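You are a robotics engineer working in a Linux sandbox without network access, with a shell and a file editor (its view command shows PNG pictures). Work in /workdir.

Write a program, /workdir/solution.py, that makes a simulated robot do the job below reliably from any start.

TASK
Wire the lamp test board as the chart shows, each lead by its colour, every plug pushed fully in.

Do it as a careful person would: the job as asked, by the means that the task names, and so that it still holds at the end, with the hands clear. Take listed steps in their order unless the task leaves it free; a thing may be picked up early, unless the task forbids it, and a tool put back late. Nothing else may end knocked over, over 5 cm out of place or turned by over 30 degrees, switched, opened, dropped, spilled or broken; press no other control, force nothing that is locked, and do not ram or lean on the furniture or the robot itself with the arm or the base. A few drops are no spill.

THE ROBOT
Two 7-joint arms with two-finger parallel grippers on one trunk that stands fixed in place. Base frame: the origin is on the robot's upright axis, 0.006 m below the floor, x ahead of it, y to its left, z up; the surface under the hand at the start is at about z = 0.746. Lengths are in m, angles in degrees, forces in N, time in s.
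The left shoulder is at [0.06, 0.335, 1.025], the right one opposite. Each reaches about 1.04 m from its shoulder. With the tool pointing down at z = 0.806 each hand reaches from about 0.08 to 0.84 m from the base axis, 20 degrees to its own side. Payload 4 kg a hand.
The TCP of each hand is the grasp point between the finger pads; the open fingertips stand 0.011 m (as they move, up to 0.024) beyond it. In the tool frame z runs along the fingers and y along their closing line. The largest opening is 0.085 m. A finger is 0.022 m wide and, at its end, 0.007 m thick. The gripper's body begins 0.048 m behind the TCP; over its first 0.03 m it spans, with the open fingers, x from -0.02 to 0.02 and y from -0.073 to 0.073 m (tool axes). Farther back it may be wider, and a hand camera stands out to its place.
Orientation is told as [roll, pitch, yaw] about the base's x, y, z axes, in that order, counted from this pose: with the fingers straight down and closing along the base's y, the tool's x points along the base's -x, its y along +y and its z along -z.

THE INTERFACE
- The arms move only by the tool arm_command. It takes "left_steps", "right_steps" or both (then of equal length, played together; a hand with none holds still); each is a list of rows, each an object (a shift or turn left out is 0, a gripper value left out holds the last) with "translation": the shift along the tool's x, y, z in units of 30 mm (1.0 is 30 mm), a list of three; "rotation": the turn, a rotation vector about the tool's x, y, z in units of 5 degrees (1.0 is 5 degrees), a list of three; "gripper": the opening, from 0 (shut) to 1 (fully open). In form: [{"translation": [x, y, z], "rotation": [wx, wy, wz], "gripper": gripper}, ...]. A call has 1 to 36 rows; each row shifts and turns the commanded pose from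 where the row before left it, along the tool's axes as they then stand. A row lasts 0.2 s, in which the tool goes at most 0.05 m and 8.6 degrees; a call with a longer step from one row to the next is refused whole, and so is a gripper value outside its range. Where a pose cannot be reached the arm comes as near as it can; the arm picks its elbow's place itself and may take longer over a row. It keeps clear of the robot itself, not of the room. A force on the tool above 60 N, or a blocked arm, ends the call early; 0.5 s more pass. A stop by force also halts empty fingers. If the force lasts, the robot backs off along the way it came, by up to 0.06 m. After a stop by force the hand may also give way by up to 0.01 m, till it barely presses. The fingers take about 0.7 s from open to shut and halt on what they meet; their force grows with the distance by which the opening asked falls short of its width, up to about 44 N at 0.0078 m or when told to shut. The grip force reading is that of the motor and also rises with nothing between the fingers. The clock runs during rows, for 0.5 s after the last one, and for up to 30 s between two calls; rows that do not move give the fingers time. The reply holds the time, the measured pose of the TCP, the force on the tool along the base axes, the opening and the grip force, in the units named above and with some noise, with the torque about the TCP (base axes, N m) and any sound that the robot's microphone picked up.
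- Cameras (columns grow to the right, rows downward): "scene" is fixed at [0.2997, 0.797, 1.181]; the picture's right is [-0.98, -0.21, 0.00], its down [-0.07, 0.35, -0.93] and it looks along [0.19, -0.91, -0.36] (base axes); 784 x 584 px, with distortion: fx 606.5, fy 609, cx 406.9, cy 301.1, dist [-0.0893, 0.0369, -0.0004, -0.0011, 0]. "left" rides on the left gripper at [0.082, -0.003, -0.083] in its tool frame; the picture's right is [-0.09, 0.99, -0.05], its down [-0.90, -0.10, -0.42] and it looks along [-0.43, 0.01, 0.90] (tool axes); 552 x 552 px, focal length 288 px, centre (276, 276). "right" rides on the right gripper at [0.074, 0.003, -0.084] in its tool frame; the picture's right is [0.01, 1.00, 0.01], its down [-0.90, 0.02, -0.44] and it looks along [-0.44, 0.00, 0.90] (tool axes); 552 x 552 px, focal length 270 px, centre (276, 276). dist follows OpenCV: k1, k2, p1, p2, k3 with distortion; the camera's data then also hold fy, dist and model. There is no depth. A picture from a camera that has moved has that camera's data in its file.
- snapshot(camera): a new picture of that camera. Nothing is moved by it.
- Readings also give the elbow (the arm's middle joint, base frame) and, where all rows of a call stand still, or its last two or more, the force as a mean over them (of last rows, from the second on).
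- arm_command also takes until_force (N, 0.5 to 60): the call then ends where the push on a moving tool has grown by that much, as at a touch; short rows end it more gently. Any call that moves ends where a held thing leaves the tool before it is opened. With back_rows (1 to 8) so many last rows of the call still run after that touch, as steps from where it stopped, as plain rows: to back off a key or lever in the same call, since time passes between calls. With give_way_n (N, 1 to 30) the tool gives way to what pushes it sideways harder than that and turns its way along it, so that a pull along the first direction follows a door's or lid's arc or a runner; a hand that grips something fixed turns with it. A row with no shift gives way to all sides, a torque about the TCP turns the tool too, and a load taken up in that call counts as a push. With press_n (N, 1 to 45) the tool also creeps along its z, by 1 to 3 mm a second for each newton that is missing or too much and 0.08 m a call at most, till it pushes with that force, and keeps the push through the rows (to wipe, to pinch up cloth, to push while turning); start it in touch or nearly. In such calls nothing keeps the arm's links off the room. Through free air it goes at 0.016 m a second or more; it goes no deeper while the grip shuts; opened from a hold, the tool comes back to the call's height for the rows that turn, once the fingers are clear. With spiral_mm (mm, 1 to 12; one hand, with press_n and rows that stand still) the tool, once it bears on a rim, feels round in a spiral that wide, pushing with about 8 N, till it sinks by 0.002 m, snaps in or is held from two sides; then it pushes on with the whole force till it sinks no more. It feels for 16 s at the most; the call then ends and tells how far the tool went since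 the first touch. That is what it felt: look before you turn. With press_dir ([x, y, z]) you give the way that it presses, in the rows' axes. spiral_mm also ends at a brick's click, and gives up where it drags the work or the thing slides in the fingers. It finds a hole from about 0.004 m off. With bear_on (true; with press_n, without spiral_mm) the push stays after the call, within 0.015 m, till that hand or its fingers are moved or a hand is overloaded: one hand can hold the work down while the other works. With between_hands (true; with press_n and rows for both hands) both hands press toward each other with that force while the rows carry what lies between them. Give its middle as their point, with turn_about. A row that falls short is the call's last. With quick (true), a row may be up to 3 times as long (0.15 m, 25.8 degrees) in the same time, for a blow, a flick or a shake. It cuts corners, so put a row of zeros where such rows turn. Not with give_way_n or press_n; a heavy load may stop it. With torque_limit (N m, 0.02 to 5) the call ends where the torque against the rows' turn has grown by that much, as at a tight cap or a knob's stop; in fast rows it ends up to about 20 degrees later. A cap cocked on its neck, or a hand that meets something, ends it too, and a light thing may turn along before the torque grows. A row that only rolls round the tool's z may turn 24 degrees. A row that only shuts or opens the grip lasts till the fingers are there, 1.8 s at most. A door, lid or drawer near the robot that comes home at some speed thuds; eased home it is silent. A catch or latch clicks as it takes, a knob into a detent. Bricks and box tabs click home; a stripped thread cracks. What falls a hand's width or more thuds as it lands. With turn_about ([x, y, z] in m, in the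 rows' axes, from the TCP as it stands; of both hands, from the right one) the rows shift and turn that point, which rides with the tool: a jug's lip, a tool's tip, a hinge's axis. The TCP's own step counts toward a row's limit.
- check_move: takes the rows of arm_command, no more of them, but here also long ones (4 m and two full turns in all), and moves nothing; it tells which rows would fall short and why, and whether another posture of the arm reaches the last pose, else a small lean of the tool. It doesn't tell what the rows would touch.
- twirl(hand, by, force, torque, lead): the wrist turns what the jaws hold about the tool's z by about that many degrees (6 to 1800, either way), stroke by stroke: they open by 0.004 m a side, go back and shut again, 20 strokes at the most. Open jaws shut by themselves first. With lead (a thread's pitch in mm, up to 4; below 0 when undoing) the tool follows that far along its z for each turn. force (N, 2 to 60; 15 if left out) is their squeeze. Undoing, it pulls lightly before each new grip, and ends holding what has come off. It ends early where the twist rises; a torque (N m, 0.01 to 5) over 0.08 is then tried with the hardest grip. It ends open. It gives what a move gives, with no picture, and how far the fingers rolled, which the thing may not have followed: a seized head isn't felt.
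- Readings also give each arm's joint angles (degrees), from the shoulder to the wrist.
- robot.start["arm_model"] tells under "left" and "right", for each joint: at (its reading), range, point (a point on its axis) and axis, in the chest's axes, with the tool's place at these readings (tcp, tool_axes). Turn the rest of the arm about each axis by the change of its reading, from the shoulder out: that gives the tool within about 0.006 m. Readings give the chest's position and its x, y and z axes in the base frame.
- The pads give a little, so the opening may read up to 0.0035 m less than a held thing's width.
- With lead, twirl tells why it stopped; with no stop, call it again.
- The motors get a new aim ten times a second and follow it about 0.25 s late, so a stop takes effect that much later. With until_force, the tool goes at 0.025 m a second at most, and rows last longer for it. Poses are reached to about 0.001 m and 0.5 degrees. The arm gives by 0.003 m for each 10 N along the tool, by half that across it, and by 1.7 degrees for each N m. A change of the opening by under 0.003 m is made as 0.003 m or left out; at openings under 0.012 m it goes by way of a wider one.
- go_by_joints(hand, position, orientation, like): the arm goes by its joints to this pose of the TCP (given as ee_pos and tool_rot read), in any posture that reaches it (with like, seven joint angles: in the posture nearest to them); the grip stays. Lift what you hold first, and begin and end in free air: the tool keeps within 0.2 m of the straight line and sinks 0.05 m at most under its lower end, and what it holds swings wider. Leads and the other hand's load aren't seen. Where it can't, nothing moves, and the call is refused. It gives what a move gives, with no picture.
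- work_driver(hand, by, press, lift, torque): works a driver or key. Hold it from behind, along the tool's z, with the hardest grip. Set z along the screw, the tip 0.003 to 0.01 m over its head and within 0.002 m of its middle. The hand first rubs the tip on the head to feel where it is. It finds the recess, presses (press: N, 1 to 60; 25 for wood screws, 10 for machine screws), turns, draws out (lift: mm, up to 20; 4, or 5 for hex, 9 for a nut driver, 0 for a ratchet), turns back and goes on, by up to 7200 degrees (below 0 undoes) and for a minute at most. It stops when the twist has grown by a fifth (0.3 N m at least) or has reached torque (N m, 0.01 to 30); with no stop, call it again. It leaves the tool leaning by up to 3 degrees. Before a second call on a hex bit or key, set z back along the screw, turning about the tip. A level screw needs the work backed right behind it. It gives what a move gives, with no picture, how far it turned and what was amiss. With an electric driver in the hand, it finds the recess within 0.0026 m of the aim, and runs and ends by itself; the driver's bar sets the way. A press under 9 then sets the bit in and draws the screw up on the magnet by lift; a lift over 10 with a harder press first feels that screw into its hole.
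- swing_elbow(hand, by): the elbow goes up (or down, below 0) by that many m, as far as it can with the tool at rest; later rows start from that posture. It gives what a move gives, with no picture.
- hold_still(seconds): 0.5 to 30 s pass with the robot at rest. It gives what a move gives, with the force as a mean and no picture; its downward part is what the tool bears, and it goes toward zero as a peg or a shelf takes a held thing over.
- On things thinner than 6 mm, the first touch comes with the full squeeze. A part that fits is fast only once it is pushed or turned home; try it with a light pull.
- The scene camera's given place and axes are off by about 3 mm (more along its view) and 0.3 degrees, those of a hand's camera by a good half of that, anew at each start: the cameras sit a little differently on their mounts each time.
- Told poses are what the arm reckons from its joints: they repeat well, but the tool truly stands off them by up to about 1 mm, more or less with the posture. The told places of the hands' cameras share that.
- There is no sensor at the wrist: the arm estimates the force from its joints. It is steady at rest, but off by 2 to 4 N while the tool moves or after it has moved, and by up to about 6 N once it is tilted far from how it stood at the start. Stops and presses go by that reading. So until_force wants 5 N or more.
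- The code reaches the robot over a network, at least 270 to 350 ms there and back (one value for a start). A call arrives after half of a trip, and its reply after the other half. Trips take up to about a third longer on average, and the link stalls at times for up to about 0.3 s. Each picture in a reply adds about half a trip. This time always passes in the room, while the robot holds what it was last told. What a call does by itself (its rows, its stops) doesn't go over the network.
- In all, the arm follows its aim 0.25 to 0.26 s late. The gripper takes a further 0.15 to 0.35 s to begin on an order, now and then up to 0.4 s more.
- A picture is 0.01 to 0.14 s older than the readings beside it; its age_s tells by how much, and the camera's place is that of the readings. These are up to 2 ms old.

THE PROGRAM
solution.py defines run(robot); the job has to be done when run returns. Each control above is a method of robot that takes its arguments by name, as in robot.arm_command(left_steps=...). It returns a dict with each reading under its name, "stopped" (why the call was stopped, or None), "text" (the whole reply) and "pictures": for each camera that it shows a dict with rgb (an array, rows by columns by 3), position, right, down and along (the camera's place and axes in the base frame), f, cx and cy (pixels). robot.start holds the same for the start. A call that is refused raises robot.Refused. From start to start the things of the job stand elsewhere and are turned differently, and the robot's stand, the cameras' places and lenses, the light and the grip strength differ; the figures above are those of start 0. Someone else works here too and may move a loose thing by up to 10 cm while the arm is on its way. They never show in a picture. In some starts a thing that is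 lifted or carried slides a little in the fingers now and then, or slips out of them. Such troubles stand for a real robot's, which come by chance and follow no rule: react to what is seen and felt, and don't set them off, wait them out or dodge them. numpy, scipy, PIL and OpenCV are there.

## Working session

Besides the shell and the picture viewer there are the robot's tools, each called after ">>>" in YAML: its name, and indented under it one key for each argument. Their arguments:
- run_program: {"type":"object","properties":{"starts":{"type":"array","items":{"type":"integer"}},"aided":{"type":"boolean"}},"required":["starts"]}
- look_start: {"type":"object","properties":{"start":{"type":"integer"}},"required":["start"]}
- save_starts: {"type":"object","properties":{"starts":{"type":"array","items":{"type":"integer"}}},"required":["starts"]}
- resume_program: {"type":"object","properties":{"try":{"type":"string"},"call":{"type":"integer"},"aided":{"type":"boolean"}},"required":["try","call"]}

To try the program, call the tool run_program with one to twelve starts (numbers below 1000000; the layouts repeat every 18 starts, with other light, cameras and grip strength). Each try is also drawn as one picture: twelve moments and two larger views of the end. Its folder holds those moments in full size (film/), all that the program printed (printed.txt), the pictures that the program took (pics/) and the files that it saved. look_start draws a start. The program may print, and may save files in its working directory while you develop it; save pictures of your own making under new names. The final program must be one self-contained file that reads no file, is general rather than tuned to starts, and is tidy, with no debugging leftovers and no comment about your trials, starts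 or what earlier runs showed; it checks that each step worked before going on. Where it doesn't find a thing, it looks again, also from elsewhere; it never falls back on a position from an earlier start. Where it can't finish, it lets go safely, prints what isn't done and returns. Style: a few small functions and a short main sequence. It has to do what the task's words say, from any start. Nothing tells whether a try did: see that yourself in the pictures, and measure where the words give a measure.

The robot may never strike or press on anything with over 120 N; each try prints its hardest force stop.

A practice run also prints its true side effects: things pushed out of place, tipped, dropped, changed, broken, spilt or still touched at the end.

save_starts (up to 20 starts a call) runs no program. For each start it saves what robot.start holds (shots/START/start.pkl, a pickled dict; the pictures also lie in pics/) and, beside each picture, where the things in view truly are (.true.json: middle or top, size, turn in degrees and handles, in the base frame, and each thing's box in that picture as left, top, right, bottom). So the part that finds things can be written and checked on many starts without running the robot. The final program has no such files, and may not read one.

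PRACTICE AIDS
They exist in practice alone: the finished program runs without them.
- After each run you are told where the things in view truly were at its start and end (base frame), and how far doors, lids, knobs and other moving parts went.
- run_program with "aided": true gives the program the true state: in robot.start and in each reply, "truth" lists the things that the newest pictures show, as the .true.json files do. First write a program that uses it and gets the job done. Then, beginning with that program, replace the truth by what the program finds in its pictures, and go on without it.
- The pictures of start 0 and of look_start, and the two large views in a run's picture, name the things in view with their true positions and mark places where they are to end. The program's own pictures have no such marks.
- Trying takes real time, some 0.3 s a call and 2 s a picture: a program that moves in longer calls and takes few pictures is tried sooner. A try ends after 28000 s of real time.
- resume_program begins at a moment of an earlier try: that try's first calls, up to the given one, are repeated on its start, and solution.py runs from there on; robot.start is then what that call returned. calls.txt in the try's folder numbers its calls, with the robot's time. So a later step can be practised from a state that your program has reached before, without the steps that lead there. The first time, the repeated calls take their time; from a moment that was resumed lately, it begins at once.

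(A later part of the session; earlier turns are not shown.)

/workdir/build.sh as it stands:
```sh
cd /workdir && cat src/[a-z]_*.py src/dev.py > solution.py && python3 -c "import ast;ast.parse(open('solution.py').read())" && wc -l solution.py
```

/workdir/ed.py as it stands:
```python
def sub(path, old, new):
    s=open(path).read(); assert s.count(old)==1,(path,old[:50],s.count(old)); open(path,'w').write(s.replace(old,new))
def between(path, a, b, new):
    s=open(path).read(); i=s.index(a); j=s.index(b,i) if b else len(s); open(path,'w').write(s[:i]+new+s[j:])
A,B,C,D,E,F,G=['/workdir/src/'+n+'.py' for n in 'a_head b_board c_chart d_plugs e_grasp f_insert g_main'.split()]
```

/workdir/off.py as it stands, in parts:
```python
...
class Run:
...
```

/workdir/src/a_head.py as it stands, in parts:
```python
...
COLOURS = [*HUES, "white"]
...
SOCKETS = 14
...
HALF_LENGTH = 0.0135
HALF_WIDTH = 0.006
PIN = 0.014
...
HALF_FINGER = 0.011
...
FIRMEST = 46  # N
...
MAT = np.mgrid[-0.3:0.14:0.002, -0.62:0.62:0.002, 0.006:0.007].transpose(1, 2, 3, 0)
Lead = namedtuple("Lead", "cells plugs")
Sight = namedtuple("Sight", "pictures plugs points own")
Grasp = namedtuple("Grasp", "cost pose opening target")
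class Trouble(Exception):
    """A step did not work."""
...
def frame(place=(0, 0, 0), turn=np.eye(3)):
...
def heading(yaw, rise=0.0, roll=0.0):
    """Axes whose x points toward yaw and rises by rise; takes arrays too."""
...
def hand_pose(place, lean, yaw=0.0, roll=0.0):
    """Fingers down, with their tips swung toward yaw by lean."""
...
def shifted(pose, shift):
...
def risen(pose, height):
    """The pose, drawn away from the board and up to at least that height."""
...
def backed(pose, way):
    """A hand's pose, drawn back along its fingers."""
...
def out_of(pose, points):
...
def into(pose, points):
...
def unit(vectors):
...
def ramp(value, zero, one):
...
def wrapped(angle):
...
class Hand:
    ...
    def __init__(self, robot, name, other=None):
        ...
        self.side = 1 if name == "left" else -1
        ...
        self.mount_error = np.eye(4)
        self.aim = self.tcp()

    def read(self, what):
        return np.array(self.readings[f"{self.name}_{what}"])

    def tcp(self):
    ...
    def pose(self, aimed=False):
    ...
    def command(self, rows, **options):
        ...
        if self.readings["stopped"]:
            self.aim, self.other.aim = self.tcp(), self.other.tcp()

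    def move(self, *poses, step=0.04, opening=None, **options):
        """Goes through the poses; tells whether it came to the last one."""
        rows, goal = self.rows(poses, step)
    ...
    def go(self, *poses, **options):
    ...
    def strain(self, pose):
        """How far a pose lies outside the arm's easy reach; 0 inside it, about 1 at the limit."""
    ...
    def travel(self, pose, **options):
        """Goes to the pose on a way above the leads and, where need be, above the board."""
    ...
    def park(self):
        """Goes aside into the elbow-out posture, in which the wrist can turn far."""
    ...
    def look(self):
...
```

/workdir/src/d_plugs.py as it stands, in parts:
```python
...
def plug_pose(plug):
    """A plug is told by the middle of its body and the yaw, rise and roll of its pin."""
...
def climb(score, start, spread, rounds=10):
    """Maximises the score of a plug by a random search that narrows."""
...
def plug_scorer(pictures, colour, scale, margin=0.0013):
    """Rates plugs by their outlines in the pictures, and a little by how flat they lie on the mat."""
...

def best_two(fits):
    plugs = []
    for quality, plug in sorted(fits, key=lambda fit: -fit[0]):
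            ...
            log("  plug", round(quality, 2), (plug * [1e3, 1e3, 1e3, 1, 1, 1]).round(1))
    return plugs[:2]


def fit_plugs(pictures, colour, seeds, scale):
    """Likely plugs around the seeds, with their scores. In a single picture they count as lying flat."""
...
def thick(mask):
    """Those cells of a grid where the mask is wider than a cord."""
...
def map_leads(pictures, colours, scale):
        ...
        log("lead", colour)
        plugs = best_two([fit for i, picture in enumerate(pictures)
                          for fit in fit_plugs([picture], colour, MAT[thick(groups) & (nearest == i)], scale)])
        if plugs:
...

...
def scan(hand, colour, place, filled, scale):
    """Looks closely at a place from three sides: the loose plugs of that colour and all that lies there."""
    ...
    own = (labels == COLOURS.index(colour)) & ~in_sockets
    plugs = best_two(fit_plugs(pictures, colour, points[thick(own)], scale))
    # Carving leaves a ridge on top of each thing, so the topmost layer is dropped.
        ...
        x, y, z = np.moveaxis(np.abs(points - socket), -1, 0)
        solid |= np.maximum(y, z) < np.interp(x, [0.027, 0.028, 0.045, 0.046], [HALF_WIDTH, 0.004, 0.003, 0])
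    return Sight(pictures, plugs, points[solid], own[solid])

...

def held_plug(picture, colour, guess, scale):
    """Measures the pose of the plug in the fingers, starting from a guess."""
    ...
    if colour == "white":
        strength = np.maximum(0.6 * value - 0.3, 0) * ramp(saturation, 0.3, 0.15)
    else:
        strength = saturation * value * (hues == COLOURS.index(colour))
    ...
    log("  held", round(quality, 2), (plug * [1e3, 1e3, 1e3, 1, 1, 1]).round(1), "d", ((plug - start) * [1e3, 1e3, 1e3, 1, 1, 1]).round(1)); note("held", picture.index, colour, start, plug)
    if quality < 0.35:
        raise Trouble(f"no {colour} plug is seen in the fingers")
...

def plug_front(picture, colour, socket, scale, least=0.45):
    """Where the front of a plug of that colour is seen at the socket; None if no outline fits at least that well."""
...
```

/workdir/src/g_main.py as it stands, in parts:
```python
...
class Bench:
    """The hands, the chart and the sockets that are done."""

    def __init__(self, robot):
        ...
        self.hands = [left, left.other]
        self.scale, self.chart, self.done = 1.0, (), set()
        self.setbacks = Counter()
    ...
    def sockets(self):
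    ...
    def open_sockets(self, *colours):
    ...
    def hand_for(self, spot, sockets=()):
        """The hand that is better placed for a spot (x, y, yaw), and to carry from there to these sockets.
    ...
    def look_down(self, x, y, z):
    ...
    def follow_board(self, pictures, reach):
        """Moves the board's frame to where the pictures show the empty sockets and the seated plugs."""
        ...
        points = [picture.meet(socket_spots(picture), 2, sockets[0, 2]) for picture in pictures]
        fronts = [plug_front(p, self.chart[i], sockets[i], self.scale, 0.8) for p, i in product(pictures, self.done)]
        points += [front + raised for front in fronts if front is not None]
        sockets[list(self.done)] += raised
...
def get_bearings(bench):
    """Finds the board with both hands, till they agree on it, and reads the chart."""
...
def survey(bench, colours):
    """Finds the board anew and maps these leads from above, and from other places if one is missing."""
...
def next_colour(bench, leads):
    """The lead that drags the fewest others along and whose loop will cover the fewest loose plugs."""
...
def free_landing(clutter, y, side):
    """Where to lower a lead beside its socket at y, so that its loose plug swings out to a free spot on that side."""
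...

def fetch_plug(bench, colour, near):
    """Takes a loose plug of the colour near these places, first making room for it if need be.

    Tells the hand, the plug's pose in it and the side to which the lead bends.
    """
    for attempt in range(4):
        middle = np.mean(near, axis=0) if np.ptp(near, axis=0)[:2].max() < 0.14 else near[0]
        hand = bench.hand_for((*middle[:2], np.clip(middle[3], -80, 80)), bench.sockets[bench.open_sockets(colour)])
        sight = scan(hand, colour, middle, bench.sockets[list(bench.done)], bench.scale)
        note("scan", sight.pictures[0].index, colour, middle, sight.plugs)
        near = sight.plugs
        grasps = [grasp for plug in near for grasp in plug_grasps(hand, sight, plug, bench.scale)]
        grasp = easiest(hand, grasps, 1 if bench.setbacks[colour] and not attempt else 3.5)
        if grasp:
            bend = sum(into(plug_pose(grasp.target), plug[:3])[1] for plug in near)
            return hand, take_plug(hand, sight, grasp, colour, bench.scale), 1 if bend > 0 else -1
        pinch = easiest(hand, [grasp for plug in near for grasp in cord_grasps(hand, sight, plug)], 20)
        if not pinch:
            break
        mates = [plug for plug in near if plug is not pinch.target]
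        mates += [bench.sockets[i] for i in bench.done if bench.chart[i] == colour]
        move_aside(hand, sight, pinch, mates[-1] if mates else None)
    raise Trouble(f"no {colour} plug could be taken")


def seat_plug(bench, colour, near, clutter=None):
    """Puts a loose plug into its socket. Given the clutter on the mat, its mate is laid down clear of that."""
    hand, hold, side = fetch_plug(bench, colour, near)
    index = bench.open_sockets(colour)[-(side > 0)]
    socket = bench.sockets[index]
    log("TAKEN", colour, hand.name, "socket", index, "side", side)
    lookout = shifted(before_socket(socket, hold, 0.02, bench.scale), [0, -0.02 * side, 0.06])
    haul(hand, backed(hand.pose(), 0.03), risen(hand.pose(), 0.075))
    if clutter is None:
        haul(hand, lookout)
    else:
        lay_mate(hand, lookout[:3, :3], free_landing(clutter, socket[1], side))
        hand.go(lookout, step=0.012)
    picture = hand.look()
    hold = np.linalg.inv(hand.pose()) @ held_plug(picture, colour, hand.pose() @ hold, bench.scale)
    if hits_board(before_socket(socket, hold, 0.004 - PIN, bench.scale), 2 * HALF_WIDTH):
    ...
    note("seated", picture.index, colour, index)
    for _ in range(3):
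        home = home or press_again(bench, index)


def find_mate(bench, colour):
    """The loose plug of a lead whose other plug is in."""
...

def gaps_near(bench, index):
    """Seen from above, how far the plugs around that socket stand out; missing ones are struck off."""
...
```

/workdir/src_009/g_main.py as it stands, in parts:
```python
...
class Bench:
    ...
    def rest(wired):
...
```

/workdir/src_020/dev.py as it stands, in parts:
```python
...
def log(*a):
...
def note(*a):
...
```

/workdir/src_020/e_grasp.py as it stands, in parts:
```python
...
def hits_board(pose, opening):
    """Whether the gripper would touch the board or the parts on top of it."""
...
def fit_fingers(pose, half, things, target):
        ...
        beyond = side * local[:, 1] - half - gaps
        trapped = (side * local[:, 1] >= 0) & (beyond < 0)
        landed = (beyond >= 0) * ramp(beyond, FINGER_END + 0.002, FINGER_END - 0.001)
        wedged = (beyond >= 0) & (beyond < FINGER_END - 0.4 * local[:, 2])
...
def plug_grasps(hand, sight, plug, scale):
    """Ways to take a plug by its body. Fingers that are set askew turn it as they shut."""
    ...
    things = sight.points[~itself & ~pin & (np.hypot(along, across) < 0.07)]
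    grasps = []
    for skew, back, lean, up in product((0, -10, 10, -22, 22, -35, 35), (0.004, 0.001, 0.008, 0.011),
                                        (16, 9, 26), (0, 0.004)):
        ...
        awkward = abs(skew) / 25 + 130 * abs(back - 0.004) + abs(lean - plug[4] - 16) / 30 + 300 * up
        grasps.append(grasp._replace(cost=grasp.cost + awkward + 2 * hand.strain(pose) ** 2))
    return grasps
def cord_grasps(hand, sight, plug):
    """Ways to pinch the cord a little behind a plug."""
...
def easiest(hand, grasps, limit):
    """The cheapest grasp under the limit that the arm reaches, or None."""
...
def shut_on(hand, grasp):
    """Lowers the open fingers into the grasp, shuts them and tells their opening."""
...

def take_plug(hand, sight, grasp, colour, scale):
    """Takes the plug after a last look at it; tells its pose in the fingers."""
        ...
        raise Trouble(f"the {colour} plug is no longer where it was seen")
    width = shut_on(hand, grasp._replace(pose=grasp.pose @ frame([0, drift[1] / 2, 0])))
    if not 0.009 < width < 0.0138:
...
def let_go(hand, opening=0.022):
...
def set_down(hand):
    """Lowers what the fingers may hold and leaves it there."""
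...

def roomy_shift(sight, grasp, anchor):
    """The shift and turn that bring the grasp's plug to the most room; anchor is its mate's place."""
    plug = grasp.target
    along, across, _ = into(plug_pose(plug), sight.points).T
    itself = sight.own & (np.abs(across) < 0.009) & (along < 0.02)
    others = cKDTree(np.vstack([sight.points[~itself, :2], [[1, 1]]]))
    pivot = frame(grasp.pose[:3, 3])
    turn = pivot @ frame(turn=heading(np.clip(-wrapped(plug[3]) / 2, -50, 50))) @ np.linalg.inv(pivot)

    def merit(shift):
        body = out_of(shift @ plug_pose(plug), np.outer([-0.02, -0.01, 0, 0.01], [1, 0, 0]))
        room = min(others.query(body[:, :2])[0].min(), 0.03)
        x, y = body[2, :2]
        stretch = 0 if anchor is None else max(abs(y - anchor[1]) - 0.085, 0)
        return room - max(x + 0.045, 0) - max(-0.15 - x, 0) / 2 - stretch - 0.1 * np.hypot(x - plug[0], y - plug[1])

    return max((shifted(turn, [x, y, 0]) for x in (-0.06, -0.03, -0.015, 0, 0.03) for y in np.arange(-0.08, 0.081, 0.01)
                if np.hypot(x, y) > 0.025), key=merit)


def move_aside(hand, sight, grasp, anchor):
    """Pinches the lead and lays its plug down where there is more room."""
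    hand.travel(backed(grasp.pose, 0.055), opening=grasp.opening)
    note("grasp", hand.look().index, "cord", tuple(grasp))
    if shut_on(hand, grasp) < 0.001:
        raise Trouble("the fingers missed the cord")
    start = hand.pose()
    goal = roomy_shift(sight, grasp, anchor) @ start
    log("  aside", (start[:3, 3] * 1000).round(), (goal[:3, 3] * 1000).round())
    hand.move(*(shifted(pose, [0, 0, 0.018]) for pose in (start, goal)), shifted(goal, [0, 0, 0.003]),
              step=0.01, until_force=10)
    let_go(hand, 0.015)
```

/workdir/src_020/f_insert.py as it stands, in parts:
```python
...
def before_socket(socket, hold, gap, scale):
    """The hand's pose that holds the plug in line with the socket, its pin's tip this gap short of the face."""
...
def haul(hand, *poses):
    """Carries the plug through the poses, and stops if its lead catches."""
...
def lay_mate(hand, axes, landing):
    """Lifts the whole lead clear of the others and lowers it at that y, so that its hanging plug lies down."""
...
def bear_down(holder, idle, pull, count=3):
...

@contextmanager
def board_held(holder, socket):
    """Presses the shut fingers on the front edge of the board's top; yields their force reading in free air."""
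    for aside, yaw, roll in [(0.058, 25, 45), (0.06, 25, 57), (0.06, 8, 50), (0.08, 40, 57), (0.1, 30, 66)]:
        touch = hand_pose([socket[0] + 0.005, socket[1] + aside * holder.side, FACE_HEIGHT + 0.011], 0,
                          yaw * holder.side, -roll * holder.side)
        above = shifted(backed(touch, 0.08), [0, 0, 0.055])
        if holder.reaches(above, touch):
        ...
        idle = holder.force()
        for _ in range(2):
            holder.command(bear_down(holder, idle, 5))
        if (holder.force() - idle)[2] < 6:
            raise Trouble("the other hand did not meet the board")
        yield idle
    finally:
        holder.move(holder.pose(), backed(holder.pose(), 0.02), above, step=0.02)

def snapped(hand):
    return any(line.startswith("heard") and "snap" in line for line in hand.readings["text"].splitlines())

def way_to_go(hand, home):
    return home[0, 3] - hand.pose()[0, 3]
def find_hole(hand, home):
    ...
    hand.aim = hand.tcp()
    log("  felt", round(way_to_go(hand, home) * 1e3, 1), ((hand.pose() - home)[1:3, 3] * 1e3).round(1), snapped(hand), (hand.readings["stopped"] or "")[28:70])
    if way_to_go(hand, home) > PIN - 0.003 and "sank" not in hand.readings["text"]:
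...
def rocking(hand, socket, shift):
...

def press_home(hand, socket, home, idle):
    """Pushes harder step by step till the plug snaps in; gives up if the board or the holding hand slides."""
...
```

View /workdir/v/a.png

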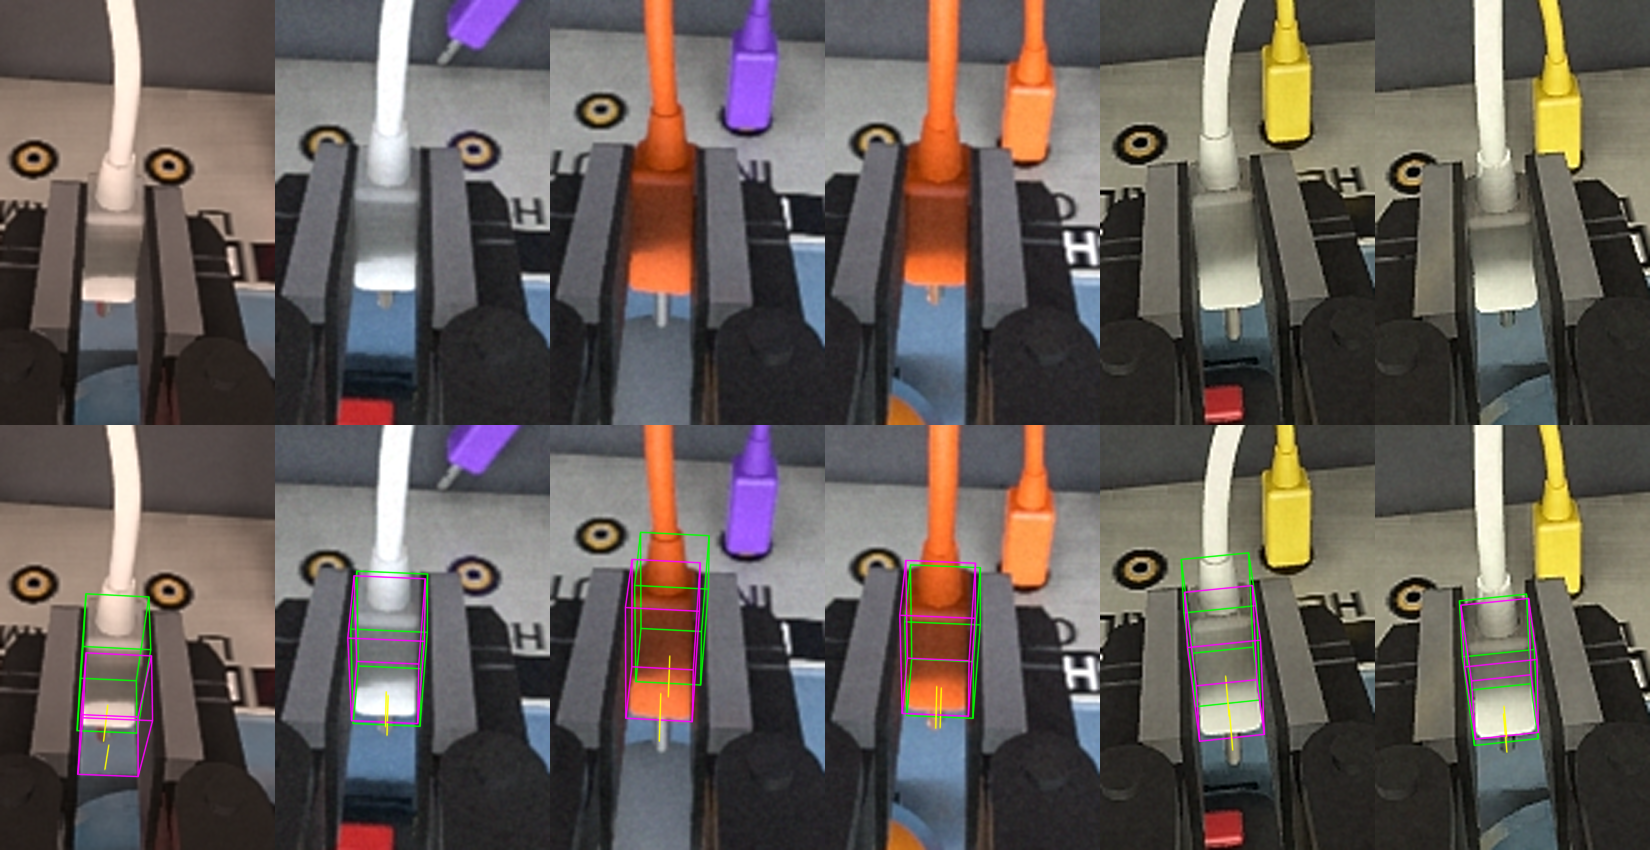

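```bash
cd /workdir && cat > h7.py <<'E'
from off import *
import off,glob,inspect
src=open('src/d_plugs.py').read(); src=src[src.index('def held_plug'):src.index('def plug_front')]
V={'old':src,'f1':src.replace("np.maximum(0.6 * value - 0.3, 0)","np.maximum(0.25 * value - 0.12, 0)"),
'f2':src.replace("np.maximum(0.6 * value - 0.3, 0) * ramp(saturation, 0.3, 0.15)","np.maximum(0.65*cv2.GaussianBlur(picture.rgb[...,0],(0,0),0.6)/np.percentile(picture.rgb[...,0],99.8) - 0.12, 0)")}
for d in sorted(glob.glob('runs/0[012]*')):
    try: r=Run(d); N=r.state['notes']
    except Exception: continue
    for n in N:
        if n[0]=='held' and n[2]=='white' and len(n)==5:
            p=r[n[1]]; out=[]
            for k,s in V.items():
                L=[]; g=dict(vars(off)); g['log']=lambda *a:L.append(a); exec(s,g)
                try:
                    P=g['held_plug'](p,'white',plug_pose(n[3]),r.scale); tip=(out_of(P,[.027,0,0])-out_of(plug_pose(n[3]),[.027,0,0]))*1e3
                    out.append(f"{k} q{L[0][1]:.2f} gain{L[1][1]:.2f} {L[0][4][[0,2,4]].round().astype(int)} tip {tip[[0,2]].round(1)}")
                except Trouble: out.append(f'{k} none {L[0][1]}')
            print(d[5:],n[1],' | '.join(out))
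E
python3 h7.py
```

```text
009_start22 118 old q0.67 gain0.04 [ 0  0 -4] tip [ 1.4 -1. ] | f1 q0.69 gain0.03 [ 0 -1  3] tip [-0.4 -0.8] | f2 q0.66 gain0.03 [ 0 -1  3] tip [-0.1 -0.4]
009_start22 125 old q0.90 gain0.03 [ 1 -1  3] tip [-0.1 -0.1] | f1 q0.91 gain0.03 [0 0 3] tip [-0.1 -0.2] | f2 q0.90 gain0.03 [0 0 3] tip [-0.1 -0.2]
009_start27 122 old q0.80 gain0.01 [ 0  0 -2] tip [-0.1 -0.2] | f1 q0.70 gain0.00 [0 0 0] tip [-0.1 -0.3] | f2 q0.70 gain0.00 [0 0 1] tip [-0. -0.]
009_start27 129 old q0.83 gain0.03 [ 0  0 -5] tip [-0.2 -0.4] | f1 q0.72 gain0.00 [ 0  0 -1] tip [-0.1 -0.1] | f2 q0.70 gain0.01 [0 0 1] tip [-0.1 -0.2]
020_start45 137 old q0.69 gain0.02 [ 0  0 -6] tip [-0.3 -0.5] | f1 q0.61 gain0.01 [ 0  0 -7] tip [-0.3 -0.5] | f2 q0.59 gain0.00 [0 0 0] tip [-0.3 -0.4]
020_start45 143 old q0.68 gain0.22 [4 4 1] tip [3.5 5.1] | f1 q0.62 gain0.26 [4 4 4] tip [3.4 6.5] | f2 q0.61 gain0.20 [4 4 4] tip [3.5 6.3]
020_start46 91 old q0.60 gain0.02 [ 0 -1  4] tip [ 1.6 -0.3] | f1 q0.55 gain0.02 [0 0 3] tip [0.5 0.3] | f2 q0.55 gain0.01 [0 0 3] tip [0.4 0.4]
020_start46 97 old q0.62 gain0.04 [ 1 -2  4] tip [ 1.8 -1.1] | f1 q0.62 gain0.04 [ 0 -1  3] tip [-0.6 -0.9] | f2 q0.60 gain0.04 [ 0 -1  2] tip [-0.  -0.1]
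020_start51 44 old q0.59 gain0.04 [ 1  0 -5] tip [ 0.6 -0.9] | f1 q0.52 gain0.04 [  1   1 -10] tip [-0.3 -0.4] | f2 q0.49 gain0.02 [ 0  0 -5] tip [-0.2 -0.4]
020_start51 83 old q0.61 gain0.01 [ 0 -1 -3] tip [-0.2 -1.2] | f1 q0.52 gain0.01 [  0   0 -10] tip [-0.5 -0.8] | f2 q0.50 gain0.00 [-1 -1  0] tip [-0.6 -0.9]
020_start51 89 old q0.59 gain-0.00 [ 3  1 -3] tip [0.7 1. ] | f1 q0.51 gain0.01 [ 1  2 -4] tip [0.8 1.1] | f2 q0.49 gain-0.00 [ 1  2 -4] tip [0.6 0.9]
020_start56 59 old q0.61 gain0.19 [ 5  8 -9] tip [5.  3.4] | f1 q0.42 gain0.00 [ 0  0 -6] tip [-0.1 -0.1] | f2 q0.44 gain0.00 [0 0 0] tip [-0.1 -0.1]
020_start56 65 old q0.66 gain0.01 [ 0  0 -4] tip [ 0.2 -1.1] | f1 q0.56 gain0.00 [ 0  0 -4] tip [ 0.1 -0.1] | f2 q0.54 gain0.01 [0 0 1] tip [-0.1 -0.2]
020_start57 68 old q0.62 gain0.01 [ 2 -2  0] tip [ 0.2 -0.8] | f1 q0.60 gain0.00 [0 0 0] tip [-0.2 -0.5] | f2 q0.60 gain0.00 [0 0 0] tip [-0.3 -0.5]
020_start57 74 old q0.60 gain0.05 [ 1  0 -7] tip [ 0.2 -0.6] | f1 q0.55 gain0.03 [ 0  0 -7] tip [-0.2 -0.3] | f2 q0.53 gain0.03 [ 0  0 -7] tip [-0.1 -0.4]
020_start58 126 old q0.61 gain0.02 [  2   3 -11] tip [1.3 1.8] | f1 q0.58 gain0.05 [  2   3 -11] tip [1.3 1.8] | f2 q0.55 gain0.03 [  2   3 -11] tip [1.3 1.8]
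020_start58 132 old q0.65 gain0.01 [ 0  0 -3] tip [ 0.  -0.1] | f1 q0.59 gain0.00 [0 0 0] tip [-0.  -0.1] | f2 q0.58 gain0.01 [ 0  0 -3] tip [-0.1 -0.2]
```

```bash
cd /workdir && cat > p3.py <<'E'
from ed import *
sub(D,'''        strength = np.maximum(0.6 * value - 0.3, 0) * ramp(saturation, 0.3, 0.15)
''','''        red = cv2.GaussianBlur(picture.rgb[..., 0], (0, 0), 0.6)
        strength = np.maximum(0.7 * red / np.percentile(red, 99.8) - 0.13, 0)
''')
sub(D,'if quality < 0.35:','if quality < 0.3:')
# number of loose plugs
sub(D,'def best_two(fits):\n','def distinct(fits):\n    """The plugs that fit well enough, the best first, without doubles."""\n')
sub(D,'    return plugs[:2]\n','    return plugs\n')
sub(D,'''        plugs = best_two([fit for i, picture in enumerate(pictures)
                          for fit in fit_plugs([picture], colour, MAT[thick(groups) & (nearest == i)], scale)])''',
'''        plugs = distinct([fit for i, picture in enumerate(pictures)
                          for fit in fit_plugs([picture], colour, MAT[thick(groups) & (nearest == i)], scale)])[:2]''')
sub(D,'plugs = best_two(fit_plugs(pictures','plugs = distinct(fit_plugs(pictures')
sub(D,'''        solid |= np.maximum(y, z) < np.interp(x, [0.027, 0.028, 0.045, 0.046], [HALF_WIDTH, 0.004, 0.003, 0])
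    return Sight(pictures, plugs, points[solid], own[solid])''','''        solid |= np.maximum(y, z) < np.interp(x, [0.027, 0.028, 0.06, 0.061], [HALF_WIDTH, 0.004, 0.002, 0])
    return Sight(colour, pictures, plugs, points[solid], own[solid])''')
sub(A,'"pictures plugs points own"','"colour pictures plugs points own"')
sub(A,'''        self.aim = self.tcp()

    def read''','''        self.aim = self.tcp()
        self.snapped = False

    def read''')
sub(A,'''            self.aim, self.other.aim = self.tcp(), self.other.tcp()
''','''            self.aim, self.other.aim = self.tcp(), self.other.tcp()
        if any(line.startswith("heard") and "snap" in line for line in self.readings["text"].splitlines()):
            self.snapped = self.other.snapped = True
''')
# grasps
sub(E,'''        trapped = (side * local[:, 1] >= 0) & (beyond < 0)
''','''        trapped = (side * local[:, 1] >= 0) * (beyond < 0) * np.where(things[:, 2] > 0.013, 4, 1)
''')
sub(E,'''    grasps = []
    for skew, back, lean, up in''','''    doubt = 6 * max(0.85 - plug_scorer(sight.pictures, sight.colour, scale)(plug[None])[0], 0)
    grasps = []
    for skew, back, lean, up in''')
sub(E,'grasp.cost + awkward + 2 * hand.strain(pose) ** 2','grasp.cost + doubt + awkward + 2 * hand.strain(pose) ** 2')
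between(E,'def take_plug','    width = shut_on','''def take_plug(hand, sight, grasp, scale):
    """Takes the plug after a last look at it; tells its pose in the fingers."""
    hand.travel(backed(grasp.pose, 0.055), opening=grasp.opening)
    picture, colour = hand.look(), sight.colour
    before = np.median([plug_scorer([p], colour, scale)(grasp.target[None]) for p in sight.pictures])
    score = plug_scorer([picture], colour, scale)
    quality, plug = climb(score, grasp.target, [0.001, 0.001, 0, 2, 0, 0], rounds=5)
    backward, _ = climb(score, plug + [0, 0, 0, 180, 0, 0], [0.003, 0.003, 0.003, 4, 0, 0], rounds=5)
    drift = into(plug_pose(grasp.target), plug[:3])
    log("  last look", round(before, 2), round(quality, 2), round(backward, 2), (drift * 1000).round(1)); note("grasp", picture.index, colour, tuple(grasp))
    if quality < max(0.45 * before, backward - 0.1) or abs(drift[1]) > 0.003:
        raise Trouble(f"the {colour} plug does not lie as it was seen")
''')
between(E,'def roomy_shift',None,'''def roomy_shift(sight, grasp, anchor):
    """The shift and turn that bring the grasp's plug to the most room; anchor is its mate's place."""
    plug = grasp.target
    along, across, _ = into(plug_pose(plug), sight.points).T
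    itself = sight.own & (np.abs(across) < 0.009) & (along < 0.02)
    others = cKDTree(np.vstack([sight.points[~itself, :2], [[1, 1]]]))
    pivot = frame(grasp.pose[:3, 3])
    turn = pivot @ frame(turn=heading(np.clip(-wrapped(plug[3]) / 2, -50, 50))) @ np.linalg.inv(pivot)

    def merit(shift):
        body = out_of(shift @ plug_pose(plug), np.outer([-0.02, -0.01, 0, 0.01], [1, 0, 0]))
        room = min(others.query(body[:, :2])[0].min(), 0.03)
        x, y = body[2, :2]
        stretch = 0 if anchor is None else max(abs(y - anchor[1]) - 0.1, 0)
        return room - max(x + 0.06, 0) - max(-0.15 - x, 0) / 2 - stretch - 0.1 * np.hypot(x - plug[0], y - plug[1])

    return max((shifted(turn, [x, y, 0]) for x in (-0.06, -0.03, -0.015, 0, 0.03) for y in np.arange(-0.1, 0.101, 0.01)
                if np.hypot(x, y) > 0.025), key=merit)


def move_aside(hand, sight, grasp, anchor):
    """Pinches the cord, draws its plug out from under any other and lays it down where there is more room."""
    hand.travel(backed(grasp.pose, 0.055), opening=grasp.opening)
    note("grasp", hand.look().index, "cord", tuple(grasp))
    if shut_on(hand, grasp) < 0.001:
        raise Trouble("the fingers missed the cord")
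    start = hand.pose()
    goal = roomy_shift(sight, grasp, anchor) @ start
    log("  aside", (start[:3, 3] * 1000).round(), (goal[:3, 3] * 1000).round())
    trail = (start[:3, 3] - grasp.target[:3]) * [1, 1, 0]
    lift = [0, 0, 0.025 + 0.6 * np.linalg.norm(trail)]
    hand.move(shifted(start, 0.03 * unit(trail) + lift), shifted(goal, lift), shifted(goal, [0, 0, 0.004]),
              step=0.01, until_force=10)
    let_go(hand, 0.015)


''')
between(F,'@contextmanager','    for aside','''@contextmanager
def board_held(holder, socket):
    """Presses the shut fingers on the front edge of the board's top.

    Yields their force reading in free air and the place where they came to rest.
    """
''')
sub(F,'''        for _ in range(2):
            holder.command(bear_down(holder, idle, 5))''','''        for _ in range(3):
            holder.command(bear_down(holder, idle, 7))''')
sub(F,'yield idle\n','yield idle, holder.pose()[:3, 3]\n')
between(F,'def snapped','def way_to_go','')
sub(F,'snapped(hand), (hand','hand.snapped, (hand')
between(F,'def press_home',None,'''def press_home(hand, socket, home, idle, rest):
    """Pushes harder step by step till the plug snaps in; gives up if the plug, the board or the holding hand slides."""
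    holder, slack = hand.other, np.clip(hand.force(), -3, 3)
    for _ in range(30):
        force, yielded = hand.force() - slack, holder.pose()[:3, 3] - rest
        log("   press", force.round(), "holder", (holder.force() - idle).round(), "to go", round((way_to_go(hand, home) + yielded[0]) * 1e3, 1), "holder moved", (yielded * 1e3).round(1))
        sliding = min(way_to_go(hand, home) + yielded[0], yielded[0], yielded[2]) < -0.004 or yielded[0] > 0.012
        if hand.snapped or sliding or -force[0] > FIRMEST:
            break
        if (holder.force() - idle)[2] < 14:
            holder.command(bear_down(holder, idle, 5))
            continue
        rows = rocking(hand, socket, [0.0028, *np.clip(0.0002 * force[1:], -0.001, 0.001)])
        pull = 2 - force[0] + np.clip(1000 * yielded[0], 0, 6)
        hand.command(rows, **{f"{holder.name}_steps": bear_down(holder, idle, pull, len(rows))})
    log("  HOME" if hand.snapped else "  NOT HOME", force.round(), round((way_to_go(hand, home) + yielded[0]) * 1e3, 1))


def plug_in(hand, socket, home):
    """Pushes the held plug in while the other hand holds the board; tells whether it snapped in."""
    hand.snapped = False
    with board_held(hand.other, socket) as (idle, rest):
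        if way_to_go(hand, home) > PIN:
            find_hole(hand, home)
        press_home(hand, socket, home, idle, rest)
        hand.move(hand.pose(), step=0.008)
    return hand.snapped


''')
sub(G,'''    """The hands, the chart and the sockets that are done."""''','''    """The hands, the chart, the sockets that have their plugs and those of them whose plugs still stand out."""''')
sub(G,"self.scale, self.chart, self.done = 1.0, (), set()","self.scale, self.chart, self.done, self.proud = 1.0, (), set(), set()")
between(G,'def fetch_plug','def find_mate','''def fetch_plug(bench, colour, near):
    """Takes a loose plug of the colour near these places, first making room for it if need be.

    Tells the hand, the plug's pose in it and the side to which the lead bends.
    """
    targets = bench.sockets[bench.open_sockets(colour)]
    # After a mishap with this lead, it is moved sooner.
    for limit in ([3.5, 1, -1][bench.setbacks[colour] % 3], 3, 3.5, 5):
        middle = np.mean(near, axis=0) if np.ptp(near, axis=0)[:2].max() < 0.14 else near[0]
        hand = bench.hand_for((*middle[:2], np.clip(middle[3], -80, 80)), targets)
        sight = scan(hand, colour, middle, bench.sockets[list(bench.done)], bench.scale)
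        near = sight.plugs[:len(targets)]
        note("scan", sight.pictures[0].index, colour, middle, near)
        grasps = [grasp for plug in near for grasp in plug_grasps(hand, sight, plug, bench.scale)]
        pinches = [grasp for plug in near for grasp in cord_grasps(hand, sight, plug)]
        grasp = easiest(hand, grasps, limit)
        pinch = None if grasp else easiest(hand, pinches, 20)
        if pinch:
            mates = [plug for plug in near if plug is not pinch.target]
            mates += [bench.sockets[i] for i in bench.done if bench.chart[i] == colour]
            move_aside(hand, sight, pinch, mates[0] if mates else None)
            continue
        grasp = grasp or easiest(hand, grasps, 12)
        if not grasp:
            break
        bend = sum(into(plug_pose(grasp.target), plug[:3])[1] for plug in near)
        return hand, take_plug(hand, sight, grasp, bench.scale), 1 if bend > 0 else -1
    raise Trouble(f"no {colour} plug could be taken")


def seat_plug(bench, colour, near, clutter=None):
    """Puts a loose plug into its socket. Given the clutter on the mat, its mate is laid down clear of that."""
    hand, hold, side = fetch_plug(bench, colour, near)
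    index = bench.open_sockets(colour)[-(side > 0)]
    socket = bench.sockets[index]
    log("TAKEN", colour, hand.name, "socket", index, "side", side)
    lookout = shifted(before_socket(socket, hold, 0.02, bench.scale), [0, -0.02 * side, 0.06])
    haul(hand, backed(hand.pose(), 0.03), risen(hand.pose(), 0.075))
    if clutter is None:
        haul(hand, lookout)
    else:
        lay_mate(hand, lookout[:3, :3], free_landing(clutter, socket[1], side))
        hand.go(lookout, step=0.012)
    picture = hand.look()
    hold = np.linalg.inv(hand.pose()) @ held_plug(picture, colour, hand.pose() @ hold, bench.scale)
    if hits_board(before_socket(socket, hold, 0.004 - PIN, bench.scale), 2 * HALF_WIDTH):
        raise Trouble(f"the {colour} plug has slid too far in the fingers")
    bench.follow_board([picture], 0.018)
    haul(hand, *(before_socket(socket, hold, gap, bench.scale) for gap in (0.015, 0.005)))
    if not plug_in(hand, socket, before_socket(socket, hold, -PIN * bench.scale, bench.scale)):
        bench.proud.add(index)
    bench.done.add(index)
    note("seated", picture.index, colour, index)
    let_go(hand)


''')
between(G,'def gaps_near',None,'''def plug_gaps(bench, indices):
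    """Looks down on the row: how far each of these plugs stands out. Those that are missing are struck off."""
    ys = bench.sockets[indices, 1]
    stops = np.linspace(ys.max() + 0.02, ys.min() - 0.02, 2 + len(indices) // 2)
    pictures = [bench.look_down(0.05, y, 0.19) for y in stops]
    bench.follow_board(pictures, 0.03)
    gaps = {}
    for index in indices:
        fronts = [plug_front(picture, bench.chart[index], bench.sockets[index], bench.scale) for picture in pictures]
        if any(front is not None for front in fronts):
            gaps[index] = -np.median([front[0] for front in fronts if front is not None])
    log("  GAPS", {i: round(float(gap) * 1e3, 1) for i, gap in gaps.items()})
    bench.done -= set(indices) - set(gaps)
    bench.proud &= bench.done
    return gaps


def press_again(bench, index):
    """Presses a seated plug home from behind, with the fingers shut on its boot, where they can't slide off."""
    socket, colour = bench.sockets[index], bench.chart[index]
    bench.follow_board([bench.look_down(-0.06, socket[1], 0.2)], 0.03)
    gap = plug_gaps(bench, [index]).get(index)
    if gap is None:
        raise Trouble(f"the {colour} plug did not stay in")
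    hand = bench.hand_for((-0.02, socket[1], 0), [socket])
    home = hand_pose(socket - [2 * HALF_LENGTH * bench.scale + HALF_FINGER, 0, 0.005], 16)
    grasp = Grasp(0, shifted(home, [-np.clip(gap, 0, 0.01) - 0.003, 0, 0]), 0.022, None)
    hand.travel(backed(grasp.pose, 0.055), opening=grasp.opening)
    try:
        if shut_on(hand, grasp) < 0.001:
            bench.done.remove(index)
            bench.proud.remove(index)
            raise Trouble(f"the {colour} plug is not in its socket")
        if not plug_in(hand, socket, home):
            raise Trouble(f"the {colour} plug did not snap in")
        bench.proud.remove(index)
    finally:
        let_go(hand)


def all_home(bench):
    bench.proud = {index for index, gap in plug_gaps(bench, list(range(SOCKETS))).items() if gap > 0.0025}
    return len(bench.done) == SOCKETS and not bench.proud


def wire_board(bench, mishaps):
    """Wires lead after lead, a begun one first, and goes on after a mishap till all plugs are seen to be home."""
    for _ in range(60):
        begun, loose = ([name for name in COLOURS if len(bench.open_sockets(name)) == left] for left in (1, 2))
        proud = [index for index in bench.proud if bench.setbacks[index] < 2 + 2 * (len(bench.done) == SOCKETS)]
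        item = min(proud or begun, key=lambda item: bench.setbacks[item], default=None)
        try:
            if proud:
                press_again(bench, item)
            elif loose and (not begun or bench.setbacks[item] > 3):
                leads, covered = survey(bench, loose)
                item = next_colour(bench, leads)
                log("LEAD", item)
                seat_plug(bench, item, leads[item].plugs, covered & ~leads[item].cells)
            elif begun:
                seat_plug(bench, item, find_mate(bench, item))
            elif all_home(bench) or all(bench.setbacks[index] > 3 for index in bench.proud or [None]):
                return
        except mishaps as trouble:
            log("TROUBLE", trouble); print(trouble)
            bench.setbacks[item] += 1
            for hand in bench.hands:
                set_down(hand)
            if sum(bench.setbacks.values()) > 12:
                return


def run(robot):
    bench = Bench(robot)
    get_bearings(bench)
    wire_board(bench, (Trouble, robot.Refused))
    for hand in bench.hands:
        hand.park()
    print("done", len(bench.done), "proud", bench.proud)
''')
E
python3 p3.py && sh build.sh && python3 names.py; cat m3.py
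```

```text
1279 solution.py
undefined set()
unused {'permutations', '_tm'}
def run(robot):
    bench = Bench(robot)
    get_bearings(bench)
    global next_colour
    next_colour = lambda b, l: "orange"
    try:
        wire_next(bench)
    except Trouble as t:
        log("TROUBLE", t); print(t)
        for hand in bench.hands: set_down(hand)
    print(bench.done)
    picture = bench.look_down(0.05, bench.sockets[12, 1], 0.19)
    print([plug_gap(picture, "orange", bench.sockets[i], bench.scale) for i in (12, 13)])
    bench.follow_board([bench.look_down(-0.06, -0.15, 0.2)], 0.05)
```

```bash
cd /workdir && cat > m4.py <<'E'
def run(robot):
    global press_home
    bench = Bench(robot)
    get_bearings(bench)
    real = press_home
    press_home = lambda hand, *a: real(hand, *a) if hand.read("gripper_width") < 0.009 else None
    try:
        leads, covered = survey(bench, ["orange"])
        seat_plug(bench, "orange", leads["orange"].plugs, covered & ~leads["orange"].cells)
        for i in list(bench.proud): press_again(bench, i)
        seat_plug(bench, "orange", find_mate(bench, "orange"))
        for i in list(bench.proud): press_again(bench, i)
    except Trouble as t:
        log("TROUBLE", t); print(t)
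        for hand in bench.hands: set_down(hand)
    print(bench.done, bench.proud, plug_gaps(bench, list(bench.done)))
E
cat m4.py >> solution.py
```

```text
(no output)
```

>>> run_program:
  starts: [45,56]

```text
start 45: the program ran to its end; ended at 233 s after 108 calls; force stops 0; side effects: none; picture: runs/021_start45/film.png
truly, at the start (base frame, m): red lead middle [0.423, 0.329, 0.744]; red plug middle [0.505, 0.375, 0.747], turned -96.0 degrees; red plug middle [0.526, 0.307, 0.747], turned -94.0 degrees; green lead middle [0.435, 0.255, 0.744]; green plug middle [0.535, 0.24, 0.747], turned -108.0 degrees; green plug middle [0.518, 0.218, 0.747], turned -103.0 degrees; white lead middle [0.405, 0.176, 0.744]; white plug middle [0.502, 0.155, 0.747], turned -114.0 degrees; white plug middle [0.486, 0.131, 0.747], turned -102.0 degrees; yellow lead middle [0.436, 0.098, 0.744]; yellow plug middle [0.535, 0.077, 0.747], turned -131.0 degrees; yellow plug middle [0.505, 0.042, 0.747], turned -131.0 degrees; purple lead middle [0.351, 0.03, 0.744]; purple plug middle [0.445, 0.002, 0.747], turned -119.0 degrees; purple plug middle [0.424, -0.035, 0.747], turned -122.0 degrees; orange lead middle [0.399, -0.066, 0.744]
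truly, at the end (base frame, m): red lead middle [0.423, 0.329, 0.744]; red plug middle [0.505, 0.375, 0.747], turned -96.0 degrees; red plug middle [0.526, 0.307, 0.747], turned -94.0 degrees; green lead middle [0.435, 0.255, 0.744]; green plug middle [0.535, 0.24, 0.747], turned -108.0 degrees; green plug middle [0.518, 0.218, 0.747], turned -103.0 degrees; white lead middle [0.405, 0.176, 0.744]; white plug middle [0.502, 0.155, 0.747], turned -114.0 degrees; white plug middle [0.486, 0.131, 0.747], turned -102.0 degrees; yellow lead middle [0.436, 0.098, 0.744]; yellow plug middle [0.535, 0.077, 0.747], turned -131.0 degrees; yellow plug middle [0.505, 0.042, 0.747], turned -131.0 degrees; purple lead middle [0.351, 0.03, 0.744]; purple plug middle [0.445, 0.002, 0.747], turned -119.0 degrees; purple plug middle [0.424, -0.035, 0.747], turned -122.0 degrees; orange lead middle [0.449, -0.192, 0.753]
the orange plug did not snap in
{13} {13} {13: np.float64(-0.00015266739110341744)}

start 56: the program ran to its end; ended at 381 s after 167 calls; force stops 0; side effects: none; picture: runs/021_start56/film.png
truly, at the start (base frame, m): red lead middle [0.377, 0.328, 0.745]; red plug middle [0.475, 0.358, 0.748], turned -78.0 degrees; red plug middle [0.466, 0.276, 0.748], turned -110.0 degrees; green lead middle [0.436, 0.277, 0.746]; green plug middle [0.538, 0.247, 0.748], turned -128.0 degrees; green plug middle [0.475, 0.181, 0.748], turned -138.0 degrees; white lead middle [0.421, 0.069, 0.745]; white plug middle [0.477, 0.137, 0.748], turned -85.0 degrees; white plug middle [0.526, 0.09, 0.748], turned -61.0 degrees; yellow lead middle [0.417, -0.053, 0.745]; yellow plug middle [0.509, 0.009, 0.748], turned -73.0 degrees; yellow plug middle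 [0.51, -0.115, 0.748], turned -103.0 degrees; purple lead middle [0.549, -0.067, 0.745]; purple plug middle [0.642, -0.029, 0.748], turned -116.0 degrees; purple plug middle [0.635, -0.134, 0.748], turned -84.0 degrees; orange lead middle [0.496, -0.21, 0.747]
truly, at the end (base frame, m): red lead middle [0.377, 0.328, 0.745]; red plug middle [0.475, 0.358, 0.748], turned -78.0 degrees; red plug middle [0.466, 0.276, 0.748], turned -110.0 degrees; green lead middle [0.436, 0.277, 0.746]; green plug middle [0.538, 0.247, 0.748], turned -128.0 degrees; green plug middle [0.475, 0.181, 0.748], turned -138.0 degrees; white lead middle [0.421, 0.069, 0.745]; white plug middle [0.477, 0.137, 0.748], turned -85.0 degrees; white plug middle [0.526, 0.09, 0.748], turned -61.0 degrees; yellow lead middle [0.417, -0.053, 0.745]; yellow plug middle [0.509, 0.009, 0.748], turned -73.0 degrees; yellow plug middle [0.51, -0.115, 0.748], turned -103.0 degrees; purple lead middle [0.549, -0.067, 0.745]; purple plug middle [0.642, -0.029, 0.748], turned -116.0 degrees; purple plug middle [0.635, -0.134, 0.748], turned -84.0 degrees; orange lead middle [0.564, -0.293, 0.762]
{12, 13} set() {12: np.float64(-0.0013638861870796364), 13: np.float64(-0.001523165082342147)}
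```

```bash
cd /workdir; for s in 45 56; do echo == $s; grep -E "TROUBLE|HOME|TAKEN|GAPS|press \[|felt|board|last look| w 0.00[1-8]" runs/021_start$s/log.txt | grep -v "cmd.* 10  " | cut -c1-150; done
```

```text
== 45
[p19]   board 14 of 41 [ 0.1 -0.1 -0. ] max 0.2 res [-0.3  0.   0.2 -0.1 -0.   0.1  0.1  0.1 -0.  -0.1  0.1 -0.2  0.1 -0.1]
[p23]   last look 1.15 1.25 0.92 [-0.1 -0.4 -0. ]
[p23] TAKEN orange right socket 13 side 1
[p24]   board 5 of 5 [-0.5 -0.1  0. ] max 0.4 res [-0.   0.1 -0.  -0.  -0. ]
[p24]   felt 6.0 [0.1 1.4] False ): it sank and bears again, or is held fro
[p25]   board 7 of 7 [ 1.1 -0.1 -0.2] max 1.0 res [ 0.3  0.1 -0.1 -0.3 -0.5 -0.8  5.8]
[p27]   board 1 of 3 [-2.6 -0.6 -0.5] max 4.7 res [0.]
[p27]   GAPS {13: 0.2}
[p27]    cmd 184.6 r 1  [ -39.5 -259.3   30.6] [ -0.1 -16.1  -7.8] F [ 1. -1.  1.] w 0.0068 q [ -8  44 -42 113  71  38  90] 
[p27]    press [0. 0. 0.] holder [ 4. -1. 26.] to go 2.5 holder moved [0. 0. 0.]
[p27]    press [-8.  1.  0.] holder [ 1.  3. 33.] to go 2.3 holder moved [0.2 0.1 0.1]
[p27]    press [-13.  -1.   1.] holder [ 8. -1. 32.] to go 1.7 holder moved [ 0.3  0.1 -0. ]
[p27]    press [-16.   1.   0.] holder [13. -2. 34.] to go 1.0 holder moved [ 0.3  0.2 -0. ]
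[p27]    press [-18.   1.  -0.] holder [14. -1. 35.] to go -0.3 holder moved [-0.5  0.7 -0.2]
[p27]    press [-22.  -0.   1.] holder [17. -1. 34.] to go -1.7 holder moved [-0.8  0.9 -0.3]
[p27]    press [-24.  -1.   3.] holder [20. -2. 32.] to go -3.5 holder moved [-1.3  1.3 -0.3]
[p27]    press [-24.  -1.   2.] holder [17.  2. 33.] to go -6.9 holder moved [-1.4  1.9 -0.4]
[p27]   NOT HOME [-24.  -1.   2.] -6.9
[p27]    cmd 218.3 r 2  [ -33.5 -258.1   28.3] [ -0.2 -14.8  -7.6] F [-6. -1.  2.] w 0.0072 q [ -5  43 -36 110  63  35  98] 
[p27] TROUBLE the orange plug did not snap in
[p29]   board 1 of 5 [3.  0.1 0.5] max 5.5 res [-0.]
[p29]   GAPS {13: -0.2}
== 56
[p19]   board 14 of 35 [0.2 0.1 0. ] max 0.3 res [-0.1  0.2  0.3 -0.   0.1 -0.3 -0.1 -0.2 -0.1 -0.1 -0.1  0.2 -0.   0.3]
[p23]   last look 1.26 1.31 0.98 [-1.1 -0.2 -0. ]
[p23] TAKEN orange right socket 12 side -1
[p24]   board 6 of 6 [-0.2 -0.3  0. ] max 0.3 res [-0.   0.   0.1 -0.1 -0.1  0. ]
[p24]   felt 7.2 [-0.6  1.7] False 
[p25]   board 8 of 8 [ 0.5  0.3 -0.1] max 0.5 res [ 0.2 -0.1 -0.1 -0.1 -0.3 -0.4  5.8 -0.4]
[p27]   board 1 of 2 [-3.6 -0.4 -0.5] max 5.7 res [0.]
[p27]   GAPS {12: 0.3}
[p27]    cmd 194.1 r 1  [ -40.  -221.8   30.4] [ -0.1 -15.8  -0.4] F [-3.  0.  0.] w 0.0068 q [-23  54 -50  99  68  44 119] 
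[p27]    press [0. 0. 0.] holder [ 1.  1. 23.] to go 2.8 holder moved [0. 0. 0.]
[p27]    press [-5. -2. -1.] holder [-0.  1. 29.] to go 2.7 holder moved [-0.  0.  0.]
[p27]    press [-10.   0.  -1.] holder [ 4. -1. 31.] to go 2.3 holder moved [-0.1  0.   0.1]
[p27]    press [-14.   1.   1.] holder [10. -4. 30.] to go 2.0 holder moved [-0.   0.   0.1]
[p27]    press [-18.  -2.   3.] holder [13. -2. 29.] to go 1.5 holder moved [-0.   0.   0.1]
[p27]    press [-21.   0.   1.] holder [16. -4. 27.] to go 1.1 holder moved [-0.   0.1  0.1]
[p27]    press [-25.  -2.   2.] holder [15. -1. 28.] to go 0.4 holder moved [-0.  0.  0.]
[p27]    press [-27.  -0.   2.] holder [17. -2. 26.] to go -2.0 holder moved [-0.  0.  0.]
[p27]   HOME [-27.  -0.   2.] -2.0
[p27]    cmd 228.2 r 2  [ -34.2 -221.    28. ] [  0.  -14.5   0. ] F [-2.  3. -3.] w 0.0068 q [-21  54 -48  96  63  44 124] 
[p28]   board 8 of 9 [3.5 0.1 0.6] max 6.3 res [ 0.2  0.1 -0.1 -0.2 -0.2 -0.1  0.5 -0.2]
[p32]   last look 1.26 1.3 0.98 [-1.  -0.2 -0. ]
[p32] TAKEN orange right socket 13 side -1
[p33]   board 4 of 4 [ 1.1  0.5 -0.6] max 1.1 res [ 0.2 -0.2 -0.6  0.5]
[p33]   felt 5.6 [-0.4  0.7] False 
[p34]   board 7 of 8 [ 0.5 -0.5  0.5] max 2.6 res [ 0.5  0.1 -0.1 -0.4 -0.6 -0.7  4.9]
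[p36]   board 2 of 4 [ 5.2 -0.5 -2. ] max 3.9 res [-1.4  1.2]
[p36]   GAPS {13: 1.6}
[p36]    cmd 330.6 r 1  [ -41.6 -262.2   30.9] [ -0.3 -16.   -2. ] F [-2. -0.  2.] w 0.0068 q [-33  63 -66  99  80  57 116] 
[p36]    press [0. 0. 0.] holder [ 1.  1. 24.] to go 4.6 holder moved [0. 0. 0.]
[p36]    press [-7. -3. -1.] holder [ 1.  1. 28.] to go 4.4 holder moved [-0.   0.   0.1]
[p36]    press [-11.  -1.  -1.] holder [ 4. -0. 31.] to go 3.9 holder moved [-0.1  0.2  0.4]
[p36]    press [-17.  -2.  -1.] holder [12. -4. 27.] to go 3.4 holder moved [-0.   0.3  0.4]
[p36]    press [-20.  -1.   0.] holder [14. -4. 27.] to go 3.0 holder moved [-0.   0.2  0.5]
[p36]    press [-25.  -1.   1.] holder [15. -3. 26.] to go 2.4 holder moved [-0.   0.3  0.4]
[p36]    press [-29.  -2.   2.] holder [15. -1. 26.] to go 1.7 holder moved [-0.   0.2  0.4]
[p36]    press [-29.  -1.   3.] holder [14.  1. 26.] to go -1.5 holder moved [-0.   0.3  0.4]
[p36]   HOME [-29.  -1.   3.] -1.5
[p36]    cmd 363.4 r 2  [ -35.7 -261.5   29.1] [ -0.1 -15.   -1.5] F [-3.  1.  0.] w 0.0064 q [-32  61 -62  97  75  54 120] 
[p39]   board 2 of 7 [-4.  -1.2  1.4] max 2.3 res [ 0.9 -0.8]
[p39]   GAPS {12: -1.4, 13: -1.5}
```

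```bash
cd /workdir && cat > p4.py <<'E'
from ed import *
sub(G,'''        fronts = [plug_front(p, self.chart[i], sockets[i], self.scale, 0.8) for p, i in product(pictures, self.done)]
''','''        fronts = [plug_front(picture, self.chart[i], sockets[i], self.scale, 0.8)
                  for picture, i in product(pictures, self.done - self.proud)]
''')
sub(G,'''    bench.follow_board(pictures, 0.03)
    gaps = {}''','''    if len(indices) == SOCKETS:
        bench.follow_board(pictures, 0.03)
    gaps = {}''')
E
python3 p4.py && sh build.sh && cat m4.py >> solution.py && echo '    bench.follow_board([bench.look_down(-0.06, -0.15, 0.2)], 0.03)' >> solution.py
```

```text
1281 solution.py
```

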